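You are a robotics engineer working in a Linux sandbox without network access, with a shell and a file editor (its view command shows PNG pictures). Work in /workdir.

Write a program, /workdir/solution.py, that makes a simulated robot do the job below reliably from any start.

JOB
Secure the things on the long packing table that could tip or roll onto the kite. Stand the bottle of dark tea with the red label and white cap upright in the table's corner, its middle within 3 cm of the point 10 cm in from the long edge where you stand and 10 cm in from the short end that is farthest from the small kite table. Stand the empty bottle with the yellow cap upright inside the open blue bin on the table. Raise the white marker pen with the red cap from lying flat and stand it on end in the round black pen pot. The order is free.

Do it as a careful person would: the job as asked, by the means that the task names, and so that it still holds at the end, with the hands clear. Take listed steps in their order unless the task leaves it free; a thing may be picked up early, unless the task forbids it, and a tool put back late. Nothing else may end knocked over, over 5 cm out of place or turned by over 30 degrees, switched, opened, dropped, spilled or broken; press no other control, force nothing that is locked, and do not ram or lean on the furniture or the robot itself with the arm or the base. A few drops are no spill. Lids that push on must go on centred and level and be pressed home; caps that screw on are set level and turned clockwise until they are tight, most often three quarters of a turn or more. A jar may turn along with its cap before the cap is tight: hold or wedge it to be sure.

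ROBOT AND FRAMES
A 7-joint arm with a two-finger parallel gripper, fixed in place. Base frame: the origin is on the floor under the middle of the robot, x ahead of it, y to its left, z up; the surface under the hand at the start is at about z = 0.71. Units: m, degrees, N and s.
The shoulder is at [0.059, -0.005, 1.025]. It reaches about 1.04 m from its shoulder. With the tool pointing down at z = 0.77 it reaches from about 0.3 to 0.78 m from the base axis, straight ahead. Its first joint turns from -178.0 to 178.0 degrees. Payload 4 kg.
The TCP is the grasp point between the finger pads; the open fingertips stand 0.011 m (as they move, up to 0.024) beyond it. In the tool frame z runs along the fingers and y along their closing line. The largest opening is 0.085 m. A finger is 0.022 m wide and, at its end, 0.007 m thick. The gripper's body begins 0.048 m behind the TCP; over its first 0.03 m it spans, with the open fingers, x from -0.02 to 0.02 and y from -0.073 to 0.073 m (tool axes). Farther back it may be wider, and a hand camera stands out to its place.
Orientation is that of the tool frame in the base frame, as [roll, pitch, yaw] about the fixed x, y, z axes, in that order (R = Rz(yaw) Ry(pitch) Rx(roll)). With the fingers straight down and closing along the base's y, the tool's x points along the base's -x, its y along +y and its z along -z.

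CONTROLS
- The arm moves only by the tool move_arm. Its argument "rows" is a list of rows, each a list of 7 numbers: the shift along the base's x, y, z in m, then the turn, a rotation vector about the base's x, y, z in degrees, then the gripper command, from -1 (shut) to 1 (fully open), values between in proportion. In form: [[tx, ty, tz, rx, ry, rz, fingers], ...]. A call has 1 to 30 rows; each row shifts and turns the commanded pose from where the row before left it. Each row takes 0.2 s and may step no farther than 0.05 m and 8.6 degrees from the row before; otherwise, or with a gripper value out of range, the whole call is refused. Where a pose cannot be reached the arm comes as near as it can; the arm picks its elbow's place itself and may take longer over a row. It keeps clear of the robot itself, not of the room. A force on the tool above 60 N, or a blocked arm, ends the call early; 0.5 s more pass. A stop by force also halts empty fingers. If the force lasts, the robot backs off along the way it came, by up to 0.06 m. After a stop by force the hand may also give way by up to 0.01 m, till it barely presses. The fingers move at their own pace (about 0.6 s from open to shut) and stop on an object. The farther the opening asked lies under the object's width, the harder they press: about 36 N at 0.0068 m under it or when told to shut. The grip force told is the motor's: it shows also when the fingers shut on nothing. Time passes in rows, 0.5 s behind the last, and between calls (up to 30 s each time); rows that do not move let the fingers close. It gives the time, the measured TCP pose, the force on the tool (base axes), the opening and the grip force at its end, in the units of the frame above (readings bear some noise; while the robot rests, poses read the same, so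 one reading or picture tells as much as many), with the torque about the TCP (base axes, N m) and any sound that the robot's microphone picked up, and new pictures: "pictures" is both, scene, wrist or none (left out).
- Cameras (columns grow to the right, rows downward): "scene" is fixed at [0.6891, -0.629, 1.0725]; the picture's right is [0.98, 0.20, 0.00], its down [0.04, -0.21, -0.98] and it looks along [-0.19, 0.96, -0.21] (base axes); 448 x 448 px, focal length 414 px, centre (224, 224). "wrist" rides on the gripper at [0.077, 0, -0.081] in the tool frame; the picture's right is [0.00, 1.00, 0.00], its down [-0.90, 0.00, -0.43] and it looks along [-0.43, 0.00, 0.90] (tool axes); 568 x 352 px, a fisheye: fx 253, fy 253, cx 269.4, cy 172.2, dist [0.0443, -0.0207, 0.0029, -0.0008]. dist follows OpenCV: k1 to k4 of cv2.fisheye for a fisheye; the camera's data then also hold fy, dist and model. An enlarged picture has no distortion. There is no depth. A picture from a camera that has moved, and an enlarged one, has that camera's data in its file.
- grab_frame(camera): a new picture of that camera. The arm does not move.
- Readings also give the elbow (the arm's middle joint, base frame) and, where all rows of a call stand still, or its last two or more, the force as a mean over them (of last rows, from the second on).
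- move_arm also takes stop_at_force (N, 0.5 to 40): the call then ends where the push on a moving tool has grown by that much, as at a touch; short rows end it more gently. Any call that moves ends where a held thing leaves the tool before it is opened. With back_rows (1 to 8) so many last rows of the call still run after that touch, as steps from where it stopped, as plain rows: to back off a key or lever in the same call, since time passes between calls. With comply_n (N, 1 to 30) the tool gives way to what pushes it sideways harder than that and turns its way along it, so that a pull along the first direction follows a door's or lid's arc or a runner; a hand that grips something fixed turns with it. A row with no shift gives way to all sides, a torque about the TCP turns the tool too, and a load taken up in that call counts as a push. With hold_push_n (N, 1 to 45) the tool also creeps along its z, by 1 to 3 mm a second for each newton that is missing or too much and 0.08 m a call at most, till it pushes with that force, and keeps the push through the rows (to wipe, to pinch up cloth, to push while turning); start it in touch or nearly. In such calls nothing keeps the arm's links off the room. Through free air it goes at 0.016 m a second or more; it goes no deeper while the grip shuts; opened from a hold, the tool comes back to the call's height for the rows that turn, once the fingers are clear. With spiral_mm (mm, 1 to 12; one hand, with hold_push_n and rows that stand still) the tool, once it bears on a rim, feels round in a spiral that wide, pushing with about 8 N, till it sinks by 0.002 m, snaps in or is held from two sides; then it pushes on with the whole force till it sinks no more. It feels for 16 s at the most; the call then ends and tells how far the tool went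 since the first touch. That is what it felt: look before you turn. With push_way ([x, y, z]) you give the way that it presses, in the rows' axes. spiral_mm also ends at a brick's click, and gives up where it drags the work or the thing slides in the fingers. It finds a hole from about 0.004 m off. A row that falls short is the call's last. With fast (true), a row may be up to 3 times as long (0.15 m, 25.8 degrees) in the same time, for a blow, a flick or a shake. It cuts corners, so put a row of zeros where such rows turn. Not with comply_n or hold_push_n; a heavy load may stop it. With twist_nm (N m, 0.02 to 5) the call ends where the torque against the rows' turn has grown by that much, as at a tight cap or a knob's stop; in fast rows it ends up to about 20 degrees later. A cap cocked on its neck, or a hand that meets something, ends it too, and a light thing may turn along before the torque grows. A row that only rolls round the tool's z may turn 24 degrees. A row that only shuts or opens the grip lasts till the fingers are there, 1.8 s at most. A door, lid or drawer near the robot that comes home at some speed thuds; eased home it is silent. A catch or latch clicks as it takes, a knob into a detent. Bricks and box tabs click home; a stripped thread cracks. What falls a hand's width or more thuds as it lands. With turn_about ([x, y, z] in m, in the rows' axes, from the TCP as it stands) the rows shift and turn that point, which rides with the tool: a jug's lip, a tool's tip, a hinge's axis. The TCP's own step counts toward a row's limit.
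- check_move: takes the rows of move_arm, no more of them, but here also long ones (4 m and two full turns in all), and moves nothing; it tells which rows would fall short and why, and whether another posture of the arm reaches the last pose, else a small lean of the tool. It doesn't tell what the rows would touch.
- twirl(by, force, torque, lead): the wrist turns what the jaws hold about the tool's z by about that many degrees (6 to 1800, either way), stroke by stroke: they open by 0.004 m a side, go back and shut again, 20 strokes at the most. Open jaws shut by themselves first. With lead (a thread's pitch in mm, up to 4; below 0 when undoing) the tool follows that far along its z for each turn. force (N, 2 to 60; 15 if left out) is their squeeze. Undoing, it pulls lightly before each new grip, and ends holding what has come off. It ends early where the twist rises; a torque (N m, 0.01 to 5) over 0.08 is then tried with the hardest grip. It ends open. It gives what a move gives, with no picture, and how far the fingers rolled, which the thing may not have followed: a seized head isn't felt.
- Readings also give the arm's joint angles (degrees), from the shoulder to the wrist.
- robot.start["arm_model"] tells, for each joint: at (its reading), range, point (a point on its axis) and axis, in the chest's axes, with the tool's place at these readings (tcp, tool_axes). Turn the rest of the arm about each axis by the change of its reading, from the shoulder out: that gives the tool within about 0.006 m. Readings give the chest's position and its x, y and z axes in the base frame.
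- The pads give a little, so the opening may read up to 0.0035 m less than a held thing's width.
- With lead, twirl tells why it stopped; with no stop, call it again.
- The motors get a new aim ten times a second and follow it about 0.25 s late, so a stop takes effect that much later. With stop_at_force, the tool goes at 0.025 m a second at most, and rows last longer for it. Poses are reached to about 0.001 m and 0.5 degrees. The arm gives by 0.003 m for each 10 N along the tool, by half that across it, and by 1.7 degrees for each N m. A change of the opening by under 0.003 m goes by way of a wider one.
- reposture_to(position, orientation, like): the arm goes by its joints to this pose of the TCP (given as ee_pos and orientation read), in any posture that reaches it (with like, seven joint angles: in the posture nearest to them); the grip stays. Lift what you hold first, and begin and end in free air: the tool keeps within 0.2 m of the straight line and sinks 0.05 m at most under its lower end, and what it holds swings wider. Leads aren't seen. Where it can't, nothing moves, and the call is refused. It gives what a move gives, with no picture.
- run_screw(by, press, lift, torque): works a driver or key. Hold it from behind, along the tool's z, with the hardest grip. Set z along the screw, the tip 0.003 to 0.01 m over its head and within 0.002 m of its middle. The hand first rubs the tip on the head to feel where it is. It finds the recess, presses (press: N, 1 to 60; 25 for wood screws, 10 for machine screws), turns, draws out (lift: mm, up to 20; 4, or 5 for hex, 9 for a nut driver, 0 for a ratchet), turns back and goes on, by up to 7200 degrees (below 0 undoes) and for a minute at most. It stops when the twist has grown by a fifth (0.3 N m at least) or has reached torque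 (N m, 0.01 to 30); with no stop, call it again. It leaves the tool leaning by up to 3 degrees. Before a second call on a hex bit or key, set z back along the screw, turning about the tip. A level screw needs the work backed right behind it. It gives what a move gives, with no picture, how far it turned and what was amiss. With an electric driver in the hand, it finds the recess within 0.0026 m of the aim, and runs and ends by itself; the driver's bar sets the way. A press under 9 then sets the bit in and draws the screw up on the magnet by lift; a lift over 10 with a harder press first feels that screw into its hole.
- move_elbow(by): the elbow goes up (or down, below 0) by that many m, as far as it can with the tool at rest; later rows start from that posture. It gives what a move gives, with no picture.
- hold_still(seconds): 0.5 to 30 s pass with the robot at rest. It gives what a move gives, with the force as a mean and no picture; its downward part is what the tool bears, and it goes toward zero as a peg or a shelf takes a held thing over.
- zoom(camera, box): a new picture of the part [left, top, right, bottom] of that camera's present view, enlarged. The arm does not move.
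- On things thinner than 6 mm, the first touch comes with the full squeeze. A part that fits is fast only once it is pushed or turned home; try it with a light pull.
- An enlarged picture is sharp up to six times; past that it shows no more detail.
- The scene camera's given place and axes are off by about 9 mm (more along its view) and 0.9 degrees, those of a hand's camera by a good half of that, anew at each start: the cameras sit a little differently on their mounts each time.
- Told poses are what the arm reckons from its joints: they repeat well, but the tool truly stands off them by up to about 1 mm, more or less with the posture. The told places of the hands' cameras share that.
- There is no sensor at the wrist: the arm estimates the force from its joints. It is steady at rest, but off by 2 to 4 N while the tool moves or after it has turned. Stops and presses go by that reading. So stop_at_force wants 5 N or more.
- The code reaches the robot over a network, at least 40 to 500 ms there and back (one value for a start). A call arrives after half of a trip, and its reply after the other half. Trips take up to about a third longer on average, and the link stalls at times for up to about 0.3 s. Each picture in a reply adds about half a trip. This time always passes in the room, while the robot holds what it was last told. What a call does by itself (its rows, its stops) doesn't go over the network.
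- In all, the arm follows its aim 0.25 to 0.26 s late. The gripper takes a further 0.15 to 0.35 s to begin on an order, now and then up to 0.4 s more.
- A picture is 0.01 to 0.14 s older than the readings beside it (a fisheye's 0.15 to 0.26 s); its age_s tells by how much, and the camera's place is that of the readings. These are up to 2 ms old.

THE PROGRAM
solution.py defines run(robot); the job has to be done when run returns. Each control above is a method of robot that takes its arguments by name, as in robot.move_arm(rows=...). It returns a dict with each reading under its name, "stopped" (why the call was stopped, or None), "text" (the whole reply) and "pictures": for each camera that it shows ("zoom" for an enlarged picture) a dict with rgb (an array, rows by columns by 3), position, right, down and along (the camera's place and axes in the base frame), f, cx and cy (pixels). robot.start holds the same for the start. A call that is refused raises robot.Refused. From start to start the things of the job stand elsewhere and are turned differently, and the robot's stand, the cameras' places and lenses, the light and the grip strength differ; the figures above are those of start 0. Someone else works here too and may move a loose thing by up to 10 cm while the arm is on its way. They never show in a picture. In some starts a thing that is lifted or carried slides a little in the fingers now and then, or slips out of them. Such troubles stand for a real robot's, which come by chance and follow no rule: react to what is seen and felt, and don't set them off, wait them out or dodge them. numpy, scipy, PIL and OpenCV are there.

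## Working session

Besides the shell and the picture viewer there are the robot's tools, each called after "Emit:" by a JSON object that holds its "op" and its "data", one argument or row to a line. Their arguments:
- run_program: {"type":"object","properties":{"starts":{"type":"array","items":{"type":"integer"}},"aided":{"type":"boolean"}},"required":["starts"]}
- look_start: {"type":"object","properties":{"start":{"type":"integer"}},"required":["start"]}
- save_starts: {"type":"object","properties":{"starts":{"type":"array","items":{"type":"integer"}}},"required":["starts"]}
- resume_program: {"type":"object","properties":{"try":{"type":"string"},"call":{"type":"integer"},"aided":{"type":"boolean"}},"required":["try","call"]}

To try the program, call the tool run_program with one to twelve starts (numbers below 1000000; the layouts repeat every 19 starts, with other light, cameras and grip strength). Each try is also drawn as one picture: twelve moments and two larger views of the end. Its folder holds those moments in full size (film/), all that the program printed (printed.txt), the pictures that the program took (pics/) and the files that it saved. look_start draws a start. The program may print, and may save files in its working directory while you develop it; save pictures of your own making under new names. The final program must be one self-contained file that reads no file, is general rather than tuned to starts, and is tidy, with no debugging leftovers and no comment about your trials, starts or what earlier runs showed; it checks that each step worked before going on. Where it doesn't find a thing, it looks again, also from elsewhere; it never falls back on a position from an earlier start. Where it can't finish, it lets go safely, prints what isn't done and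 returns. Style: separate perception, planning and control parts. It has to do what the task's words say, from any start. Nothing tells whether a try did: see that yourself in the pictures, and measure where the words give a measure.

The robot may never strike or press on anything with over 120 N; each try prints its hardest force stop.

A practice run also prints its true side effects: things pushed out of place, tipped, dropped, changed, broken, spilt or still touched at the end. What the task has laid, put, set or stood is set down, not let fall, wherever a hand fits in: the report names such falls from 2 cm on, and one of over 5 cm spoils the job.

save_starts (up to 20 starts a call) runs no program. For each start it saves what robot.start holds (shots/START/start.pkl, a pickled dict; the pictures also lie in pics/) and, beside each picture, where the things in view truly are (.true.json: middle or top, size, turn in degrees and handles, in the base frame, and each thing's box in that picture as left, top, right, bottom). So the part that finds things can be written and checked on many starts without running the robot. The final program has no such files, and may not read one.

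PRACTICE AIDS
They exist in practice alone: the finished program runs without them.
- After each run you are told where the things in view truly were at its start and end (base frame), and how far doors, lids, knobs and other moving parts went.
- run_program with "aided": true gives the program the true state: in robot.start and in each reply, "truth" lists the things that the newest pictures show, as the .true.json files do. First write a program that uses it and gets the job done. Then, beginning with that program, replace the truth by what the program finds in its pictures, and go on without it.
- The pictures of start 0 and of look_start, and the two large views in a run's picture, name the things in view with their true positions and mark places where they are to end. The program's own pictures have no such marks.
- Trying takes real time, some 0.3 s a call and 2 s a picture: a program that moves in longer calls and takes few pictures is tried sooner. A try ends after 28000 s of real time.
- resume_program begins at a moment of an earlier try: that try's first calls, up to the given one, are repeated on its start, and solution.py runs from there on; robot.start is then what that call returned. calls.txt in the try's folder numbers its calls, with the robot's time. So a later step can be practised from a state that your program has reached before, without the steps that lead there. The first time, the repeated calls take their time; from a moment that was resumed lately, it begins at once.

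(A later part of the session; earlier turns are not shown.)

Emit:
{"op": "run_program", "data": {
  "starts": [74,75,76,77,78,79,80,81,82,83,84,85]
}}

```text
start 74: the program ran to its end; ended at 171 s after 76 calls; force stops 0; side effects: none; picture: runs/030_start74/film.png
truly, at the start (base frame, m): empty bottle middle [0.169, 0.499, 0.823], turned 3.0 degrees; packing table front top [0.643, 0.135, 0.71], turned -45.0 degrees; empty bottle middle [0.501, 0.333, 0.823], turned -16.0 degrees; parts bin top [0.696, 0.072, 0.714], turned 48.0 degrees; marker pen middle [0.567, 0.417, 0.719], turned -35.0 degrees; pen pot middle [0.389, 0.435, 0.759], turned 169.0 degrees; lid middle [0.169, 0.499, 0.932], turned 3.0 degrees; lid middle [0.501, 0.333, 0.932], turned -16.0 degrees
truly, at the end (base frame, m): empty bottle middle [0.164, 0.572, 0.823], turned 4.0 degrees; packing table front top [0.643, 0.135, 0.71], turned -45.0 degrees; empty bottle middle [0.696, 0.075, 0.827], turned -47.0 degrees; parts bin top [0.696, 0.072, 0.714], turned 48.0 degrees; marker pen middle [0.395, 0.434, 0.781], turned 9.0 degrees; pen pot middle [0.389, 0.435, 0.759], turned 169.0 degrees; lid middle [0.164, 0.572, 0.932], turned 4.0 degrees
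Both bottles and the pen stand in their places.

start 75: the program ran to its end; ended at 173 s after 76 calls; force stops 0; side effects: none; picture: runs/030_start75/film.png
truly, at the start (base frame, m): empty bottle middle [0.307, 0.327, 0.823], turned -40.0 degrees; packing table front top [0.679, 0.099, 0.71], turned -45.0 degrees; empty bottle middle [0.595, 0.095, 0.823], turned -140.0 degrees; marker pen middle [0.575, 0.456, 0.719], turned -46.0 degrees; pen pot middle [0.317, 0.467, 0.759], turned -39.0 degrees; lid middle [0.307, 0.327, 0.932], turned -40.0 degrees
truly, at the end (base frame, m): empty bottle middle [0.201, 0.533, 0.823], turned -18.0 degrees; packing table front top [0.679, 0.099, 0.71], turned -45.0 degrees; empty bottle middle [0.786, -0.027, 0.827], turned -152.0 degrees; marker pen middle [0.318, 0.467, 0.781], turned 150.0 degrees; pen pot middle [0.317, 0.467, 0.759], turned -39.0 degrees; lid middle [0.201, 0.533, 0.932], turned -18.0 degrees
Both bottles and the pen stand in their places.

start 76: the program ran to its end; ended at 192 s after 79 calls; force stops 0; side effects: none; picture: runs/030_start76/film.png
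truly, at the start (base frame, m): empty bottle middle [0.479, 0.263, 0.823], turned 132.0 degrees; packing table front top [0.643, 0.135, 0.71], turned -45.0 degrees; empty bottle middle [0.474, 0.392, 0.823], turned 153.0 degrees; marker pen middle [0.497, 0.524, 0.719], turned 138.0 degrees; pen pot middle [0.259, 0.514, 0.759], turned 162.0 degrees; lid middle [0.479, 0.263, 0.932], turned 132.0 degrees; lid middle [0.474, 0.392, 0.932], turned 153.0 degrees; bin marked CLIPS middle [0.704, 0.136, 0.772], turned 179.0 degrees
truly, at the end (base frame, m): empty bottle middle [0.162, 0.567, 0.823], turned -179.0 degrees; packing table front top [0.643, 0.135, 0.71], turned -45.0 degrees; empty bottle middle [0.706, 0.131, 0.827], turned 121.0 degrees; marker pen middle [0.259, 0.515, 0.781], turned 152.0 degrees; pen pot middle [0.259, 0.514, 0.759], turned 162.0 degrees; lid middle [0.162, 0.567, 0.932], turned -179.0 degrees
Both bottles and the pen stand in their places.

start 77: the program ran to its end; ended at 195 s after 77 calls; force stops 0; side effects: none; picture: runs/030_start77/film.png
truly, at the start (base frame, m): empty bottle middle [0.483, 0.404, 0.823], turned -54.0 degrees; packing table front top [0.714, 0.135, 0.71], turned -45.0 degrees; empty bottle middle [0.601, 0.147, 0.823], turned 112.0 degrees; marker pen middle [0.688, 0.442, 0.719], turned 123.0 degrees; pen pot middle [0.31, 0.489, 0.759], turned -123.0 degrees; lid middle [0.601, 0.147, 0.932], turned 112.0 degrees; lid middle [0.483, 0.404, 0.932], turned -54.0 degrees
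truly, at the end (base frame, m): empty bottle middle [0.234, 0.572, 0.823], turned -24.0 degrees; packing table front top [0.714, 0.135, 0.71], turned -45.0 degrees; empty bottle middle [0.821, 0.218, 0.827], turned 113.0 degrees; parts bin top [0.816, 0.22, 0.714], turned -133.0 degrees; marker pen middle [0.311, 0.49, 0.781], turned 157.0 degrees; pen pot middle [0.31, 0.489, 0.759], turned -123.0 degrees; lid middle [0.234, 0.572, 0.932], turned -24.0 degrees
Both bottles and the pen stand in their places.

start 78: the program ran to its end; ended at 203 s after 83 calls; force stops 0; side effects: none; picture: runs/030_start78/film.png
truly, at the start (base frame, m): empty bottle middle [0.221, 0.366, 0.823], turned -114.0 degrees; packing table front top [0.643, 0.064, 0.71], turned -45.0 degrees; empty bottle middle [0.414, 0.179, 0.823], turned -75.0 degrees; parts bin top [0.776, -0.027, 0.714], turned -143.0 degrees; marker pen middle [0.503, 0.395, 0.719], turned -87.0 degrees; pen pot middle [0.319, 0.313, 0.759], turned -158.0 degrees; lid middle [0.414, 0.179, 0.932], turned -75.0 degrees; lid middle [0.221, 0.366, 0.932], turned -114.0 degrees
truly, at the end (base frame, m): empty bottle middle [0.163, 0.501, 0.823], turned -102.0 degrees; packing table front top [0.643, 0.064, 0.71], turned -45.0 degrees; empty bottle middle [0.778, -0.032, 0.827], turned -104.0 degrees; parts bin top [0.776, -0.027, 0.714], turned -143.0 degrees; marker pen middle [0.318, 0.312, 0.781], turned -6.0 degrees; pen pot middle [0.32, 0.313, 0.759], turned -158.0 degrees; lid middle [0.163, 0.501, 0.932], turned -102.0 degrees
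Both bottles and the pen stand in their places.

start 79: the program ran to its end; ended at 186 s after 77 calls; force stops 0; side effects: none; picture: runs/030_start79/film.png
truly, at the start (base frame, m): empty bottle middle [0.307, 0.554, 0.823], turned 68.0 degrees; packing table front top [0.643, 0.135, 0.71], turned -45.0 degrees; empty bottle middle [0.532, 0.322, 0.823], turned 116.0 degrees; marker pen middle [0.641, 0.432, 0.719], turned -37.0 degrees; pen pot middle [0.238, 0.405, 0.759], turned -59.0 degrees; lid middle [0.307, 0.554, 0.932], turned 68.0 degrees
truly, at the end (base frame, m): empty bottle middle [0.161, 0.572, 0.823], turned 81.0 degrees; packing table front top [0.643, 0.135, 0.71], turned -45.0 degrees; empty bottle middle [0.706, 0.152, 0.827], turned 95.0 degrees; marker pen middle [0.24, 0.404, 0.781], turned 152.0 degrees; pen pot middle [0.238, 0.405, 0.759], turned -59.0 degrees; lid middle [0.161, 0.572, 0.932], turned 81.0 degrees
Both bottles and the pen stand in their places.

start 80: the program ran to its end; ended at 187 s after 82 calls; force stops 0; side effects: none; picture: runs/030_start80/film.png
truly, at the start (base frame, m): empty bottle middle [0.293, 0.388, 0.823], turned 117.0 degrees; packing table front top [0.679, 0.099, 0.71], turned -45.0 degrees; empty bottle middle [0.513, 0.237, 0.823], turned -25.0 degrees; marker pen middle [0.566, 0.446, 0.719], turned 67.0 degrees; pen pot middle [0.346, 0.552, 0.759], turned 138.0 degrees; lid middle [0.293, 0.388, 0.932], turned 117.0 degrees; lid middle [0.513, 0.237, 0.932], turned -25.0 degrees
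truly, at the end (base frame, m): empty bottle middle [0.198, 0.537, 0.823], turned 134.0 degrees; packing table front top [0.679, 0.099, 0.71], turned -45.0 degrees; empty bottle middle [0.721, 0.075, 0.827], turned -46.0 degrees; marker pen middle [0.346, 0.55, 0.781], turned -17.0 degrees; pen pot middle [0.346, 0.552, 0.759], turned 138.0 degrees; lid middle [0.198, 0.537, 0.932], turned 134.0 degrees
Both bottles and the pen stand in their places.

start 81: the program ran to its end; ended at 191 s after 76 calls; force stops 0; side effects: none; picture: runs/030_start81/film.png
truly, at the start (base frame, m): empty bottle middle [0.461, 0.42, 0.823], turned 85.0 degrees; packing table front top [0.679, 0.029, 0.71], turned -45.0 degrees; empty bottle middle [0.497, 0.185, 0.823], turned -14.0 degrees; parts bin top [0.725, 0.052, 0.714], turned -101.0 degrees; marker pen middle [0.556, 0.369, 0.719], turned 70.0 degrees; pen pot middle [0.273, 0.311, 0.759], turned 56.0 degrees; lid middle [0.497, 0.185, 0.932], turned -14.0 degrees; lid middle [0.461, 0.42, 0.932], turned 85.0 degrees
truly, at the end (base frame, m): empty bottle middle [0.199, 0.467, 0.823], turned 111.0 degrees; packing table front top [0.679, 0.029, 0.71], turned -45.0 degrees; empty bottle middle [0.727, 0.05, 0.827], turned -33.0 degrees; marker pen middle [0.272, 0.314, 0.781], turned -48.0 degrees; pen pot middle [0.273, 0.311, 0.759], turned 56.0 degrees; lid middle [0.199, 0.467, 0.932], turned 111.0 degrees
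Both bottles and the pen stand in their places.

start 82: the program ran to its end; ended at 239 s after 98 calls; force stops 0; side effects: none; picture: runs/030_start82/film.png
truly, at the start (base frame, m): empty bottle middle [0.299, 0.344, 0.823], turned 112.0 degrees; packing table front top [0.643, 0.064, 0.71], turned -45.0 degrees; empty bottle middle [0.431, 0.227, 0.823], turned 45.0 degrees; marker pen middle [0.612, 0.323, 0.719], turned -10.0 degrees; pen pot middle [0.324, 0.513, 0.759], turned -33.0 degrees; lid middle [0.299, 0.344, 0.932], turned 112.0 degrees; lid middle [0.431, 0.227, 0.932], turned 45.0 degrees
truly, at the end (base frame, m): empty bottle middle [0.162, 0.499, 0.823], turned 135.0 degrees; packing table front top [0.643, 0.064, 0.71], turned -45.0 degrees; empty bottle middle [0.736, 0.081, 0.827], turned 20.0 degrees; marker pen middle [0.325, 0.509, 0.781], turned 148.0 degrees; pen pot middle [0.324, 0.513, 0.759], turned -33.0 degrees; lid middle [0.162, 0.499, 0.932], turned 135.0 degrees
Looking again, since the marker pen is no longer between the fingers.
Both bottles and the pen stand in their places.

start 83: the program ran to its end; ended at 194 s after 83 calls; force stops 0; side effects: none; picture: runs/030_start83/film.png
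truly, at the start (base frame, m): empty bottle middle [0.288, 0.344, 0.823], turned 28.0 degrees; packing table front top [0.643, 0.064, 0.71], turned -45.0 degrees; empty bottle middle [0.502, 0.193, 0.823], turned 43.0 degrees; marker pen middle [0.523, 0.388, 0.719], turned 125.0 degrees; pen pot middle [0.247, 0.589, 0.759], turned -96.0 degrees; lid middle [0.288, 0.344, 0.932], turned 28.0 degrees; lid middle [0.502, 0.193, 0.932], turned 43.0 degrees
truly, at the end (base frame, m): empty bottle middle [0.162, 0.5, 0.823], turned 51.0 degrees; packing table front top [0.643, 0.064, 0.71], turned -45.0 degrees; empty bottle middle [0.753, -0.054, 0.827], turned 15.0 degrees; marker pen middle [0.248, 0.589, 0.781], turned 151.0 degrees; pen pot middle [0.247, 0.589, 0.759], turned -96.0 degrees; lid middle [0.753, -0.054, 0.936], turned 15.0 degrees; bin marked CLIPS middle [0.755, -0.042, 0.772], turned 165.0 degrees
Both bottles and the pen stand in their places.

start 84: the program ran to its end; ended at 187 s after 81 calls; force stops 0; side effects: none; picture: runs/030_start84/film.png
truly, at the start (base frame, m): empty bottle middle [0.478, 0.296, 0.823], turned -173.0 degrees; empty bottle middle [0.481, 0.46, 0.823], turned 47.0 degrees; parts bin top [0.64, 0.142, 0.714], turned 119.0 degrees; marker pen middle [0.631, 0.424, 0.719], turned 123.0 degrees; pen pot middle [0.285, 0.408, 0.759], turned 68.0 degrees; lid middle [0.478, 0.296, 0.932], turned -173.0 degrees; lid middle [0.481, 0.46, 0.932], turned 46.0 degrees
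truly, at the end (base frame, m): empty bottle middle [0.199, 0.534, 0.823], turned -132.0 degrees; packing table front top [0.679, 0.099, 0.71], turned -45.0 degrees; empty bottle middle [0.628, 0.135, 0.827], turned 12.0 degrees; parts bin top [0.64, 0.142, 0.714], turned 119.0 degrees; marker pen middle [0.286, 0.409, 0.781], turned 131.0 degrees; pen pot middle [0.285, 0.408, 0.759], turned 68.0 degrees; lid middle [0.199, 0.534, 0.932], turned -132.0 degrees
Both bottles and the pen stand in their places.

start 85: the program ran to its end; ended at 193 s after 79 calls; force stops 0; side effects: none; picture: runs/030_start85/film.png
truly, at the start (base frame, m): empty bottle middle [0.491, 0.177, 0.823], turned 122.0 degrees; packing table front top [0.679, 0.099, 0.71], turned -45.0 degrees; empty bottle middle [0.514, 0.295, 0.823], turned -150.0 degrees; marker pen middle [0.624, 0.384, 0.719], turned -46.0 degrees; pen pot middle [0.382, 0.337, 0.759], turned -177.0 degrees; lid middle [0.514, 0.295, 0.932], turned -150.0 degrees; lid middle [0.491, 0.177, 0.932], turned 122.0 degrees
truly, at the end (base frame, m): empty bottle middle [0.198, 0.536, 0.823], turned 176.0 degrees; packing table front top [0.679, 0.099, 0.71], turned -45.0 degrees; empty bottle middle [0.682, 0.042, 0.827], turned -179.0 degrees; marker pen middle [0.383, 0.335, 0.781], turned 131.0 degrees; pen pot middle [0.382, 0.337, 0.759], turned -177.0 degrees; lid middle [0.198, 0.536, 0.932], turned 176.0 degrees
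Both bottles and the pen stand in their places.
```

```bash
cd /workdir; cmp solution.py runs/030_start82/solution.py && echo same; python3 - <<'E'
import numpy as np
a=np.array([1,-1])/2**.5; b=np.array([1,1])/2**.5
R={74:((.643,.135),(.164,.572)),75:((.679,.099),(.201,.533)),76:((.643,.135),(.162,.567)),77:((.714,.135),(.234,.572)),78:((.643,.064),(.163,.501)),79:((.643,.135),(.161,.572)),80:((.679,.099),(.198,.537)),81:((.679,.029),(.199,.467)),82:((.643,.064),(.162,.499)),83:((.643,.064),(.162,.5)),84:((.679,.099),(.199,.534)),85:((.679,.099),(.198,.536))}
print({k:round(1000*float(np.linalg.norm(np.array(t)-.65*a-.03*b-p)),1) for k,(t,p) in R.items()})
E
sed -n 36,44p runs/030_start82/calls.txt | cut -c1-200; grep -il "thud\|crack" runs/030_*/calls.txt runs/030_*/printed.txt
```

```text
same
{74: 2.3, 75: 5.2, 76: 6.4, 77: 1.6, 78: 1.6, 79: 1.8, 80: 0.4, 81: 0.9, 82: 3.4, 83: 2.4, 84: 3.5, 85: 1.4}
36 86.0 s move_arm
37 86.9 s move_arm
38 92.2 s move_arm
39 93.0 s move_arm
40 97.8 s move_arm
41 102.1 s move_arm
42 103.9 s move_arm
43 106.3 s move_arm
44 107.3 s move_arm
```

View /workdir/runs/030_start82/film.png

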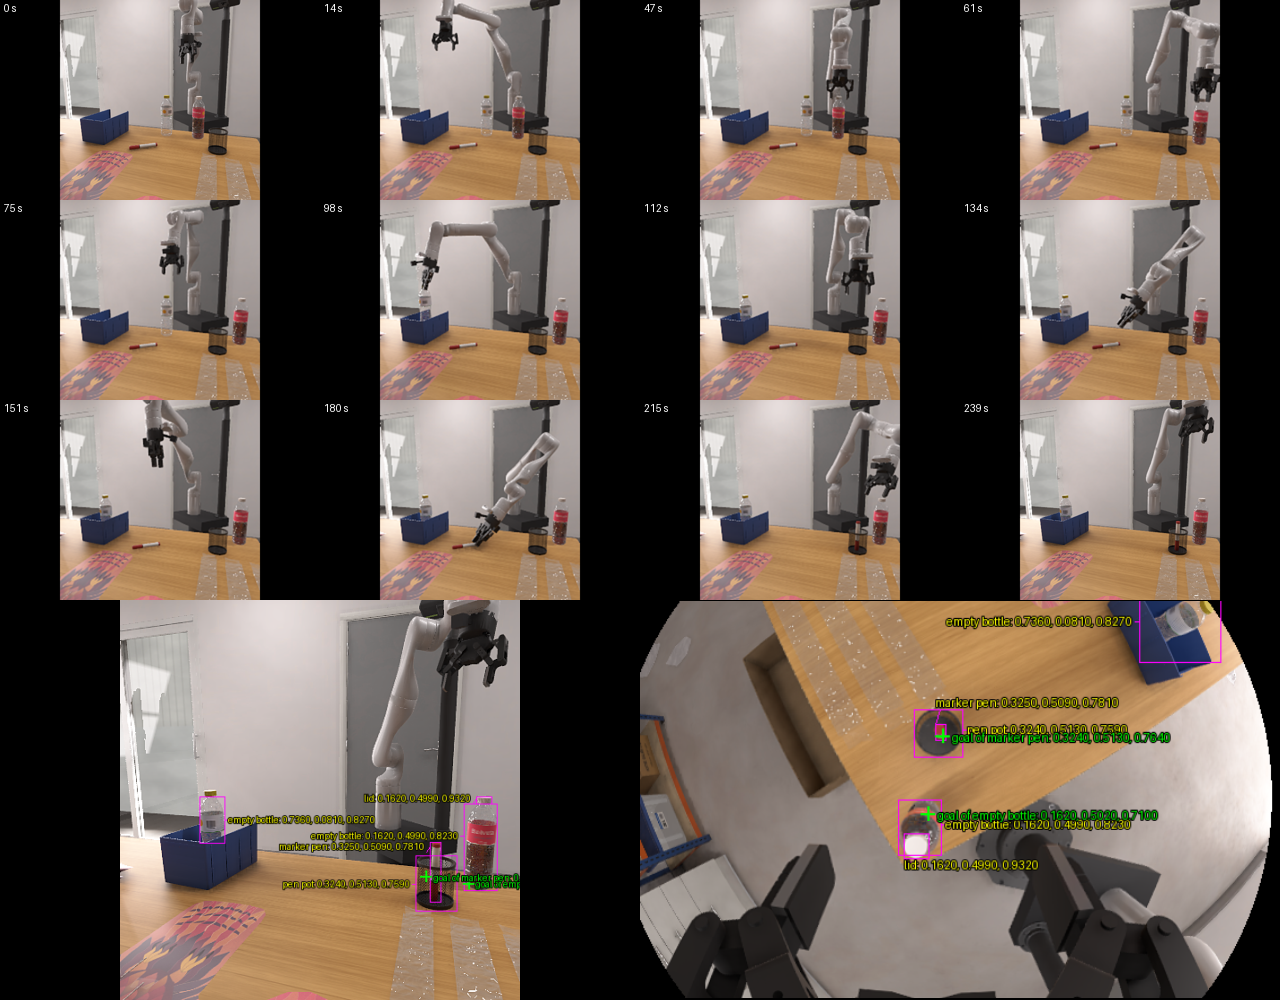

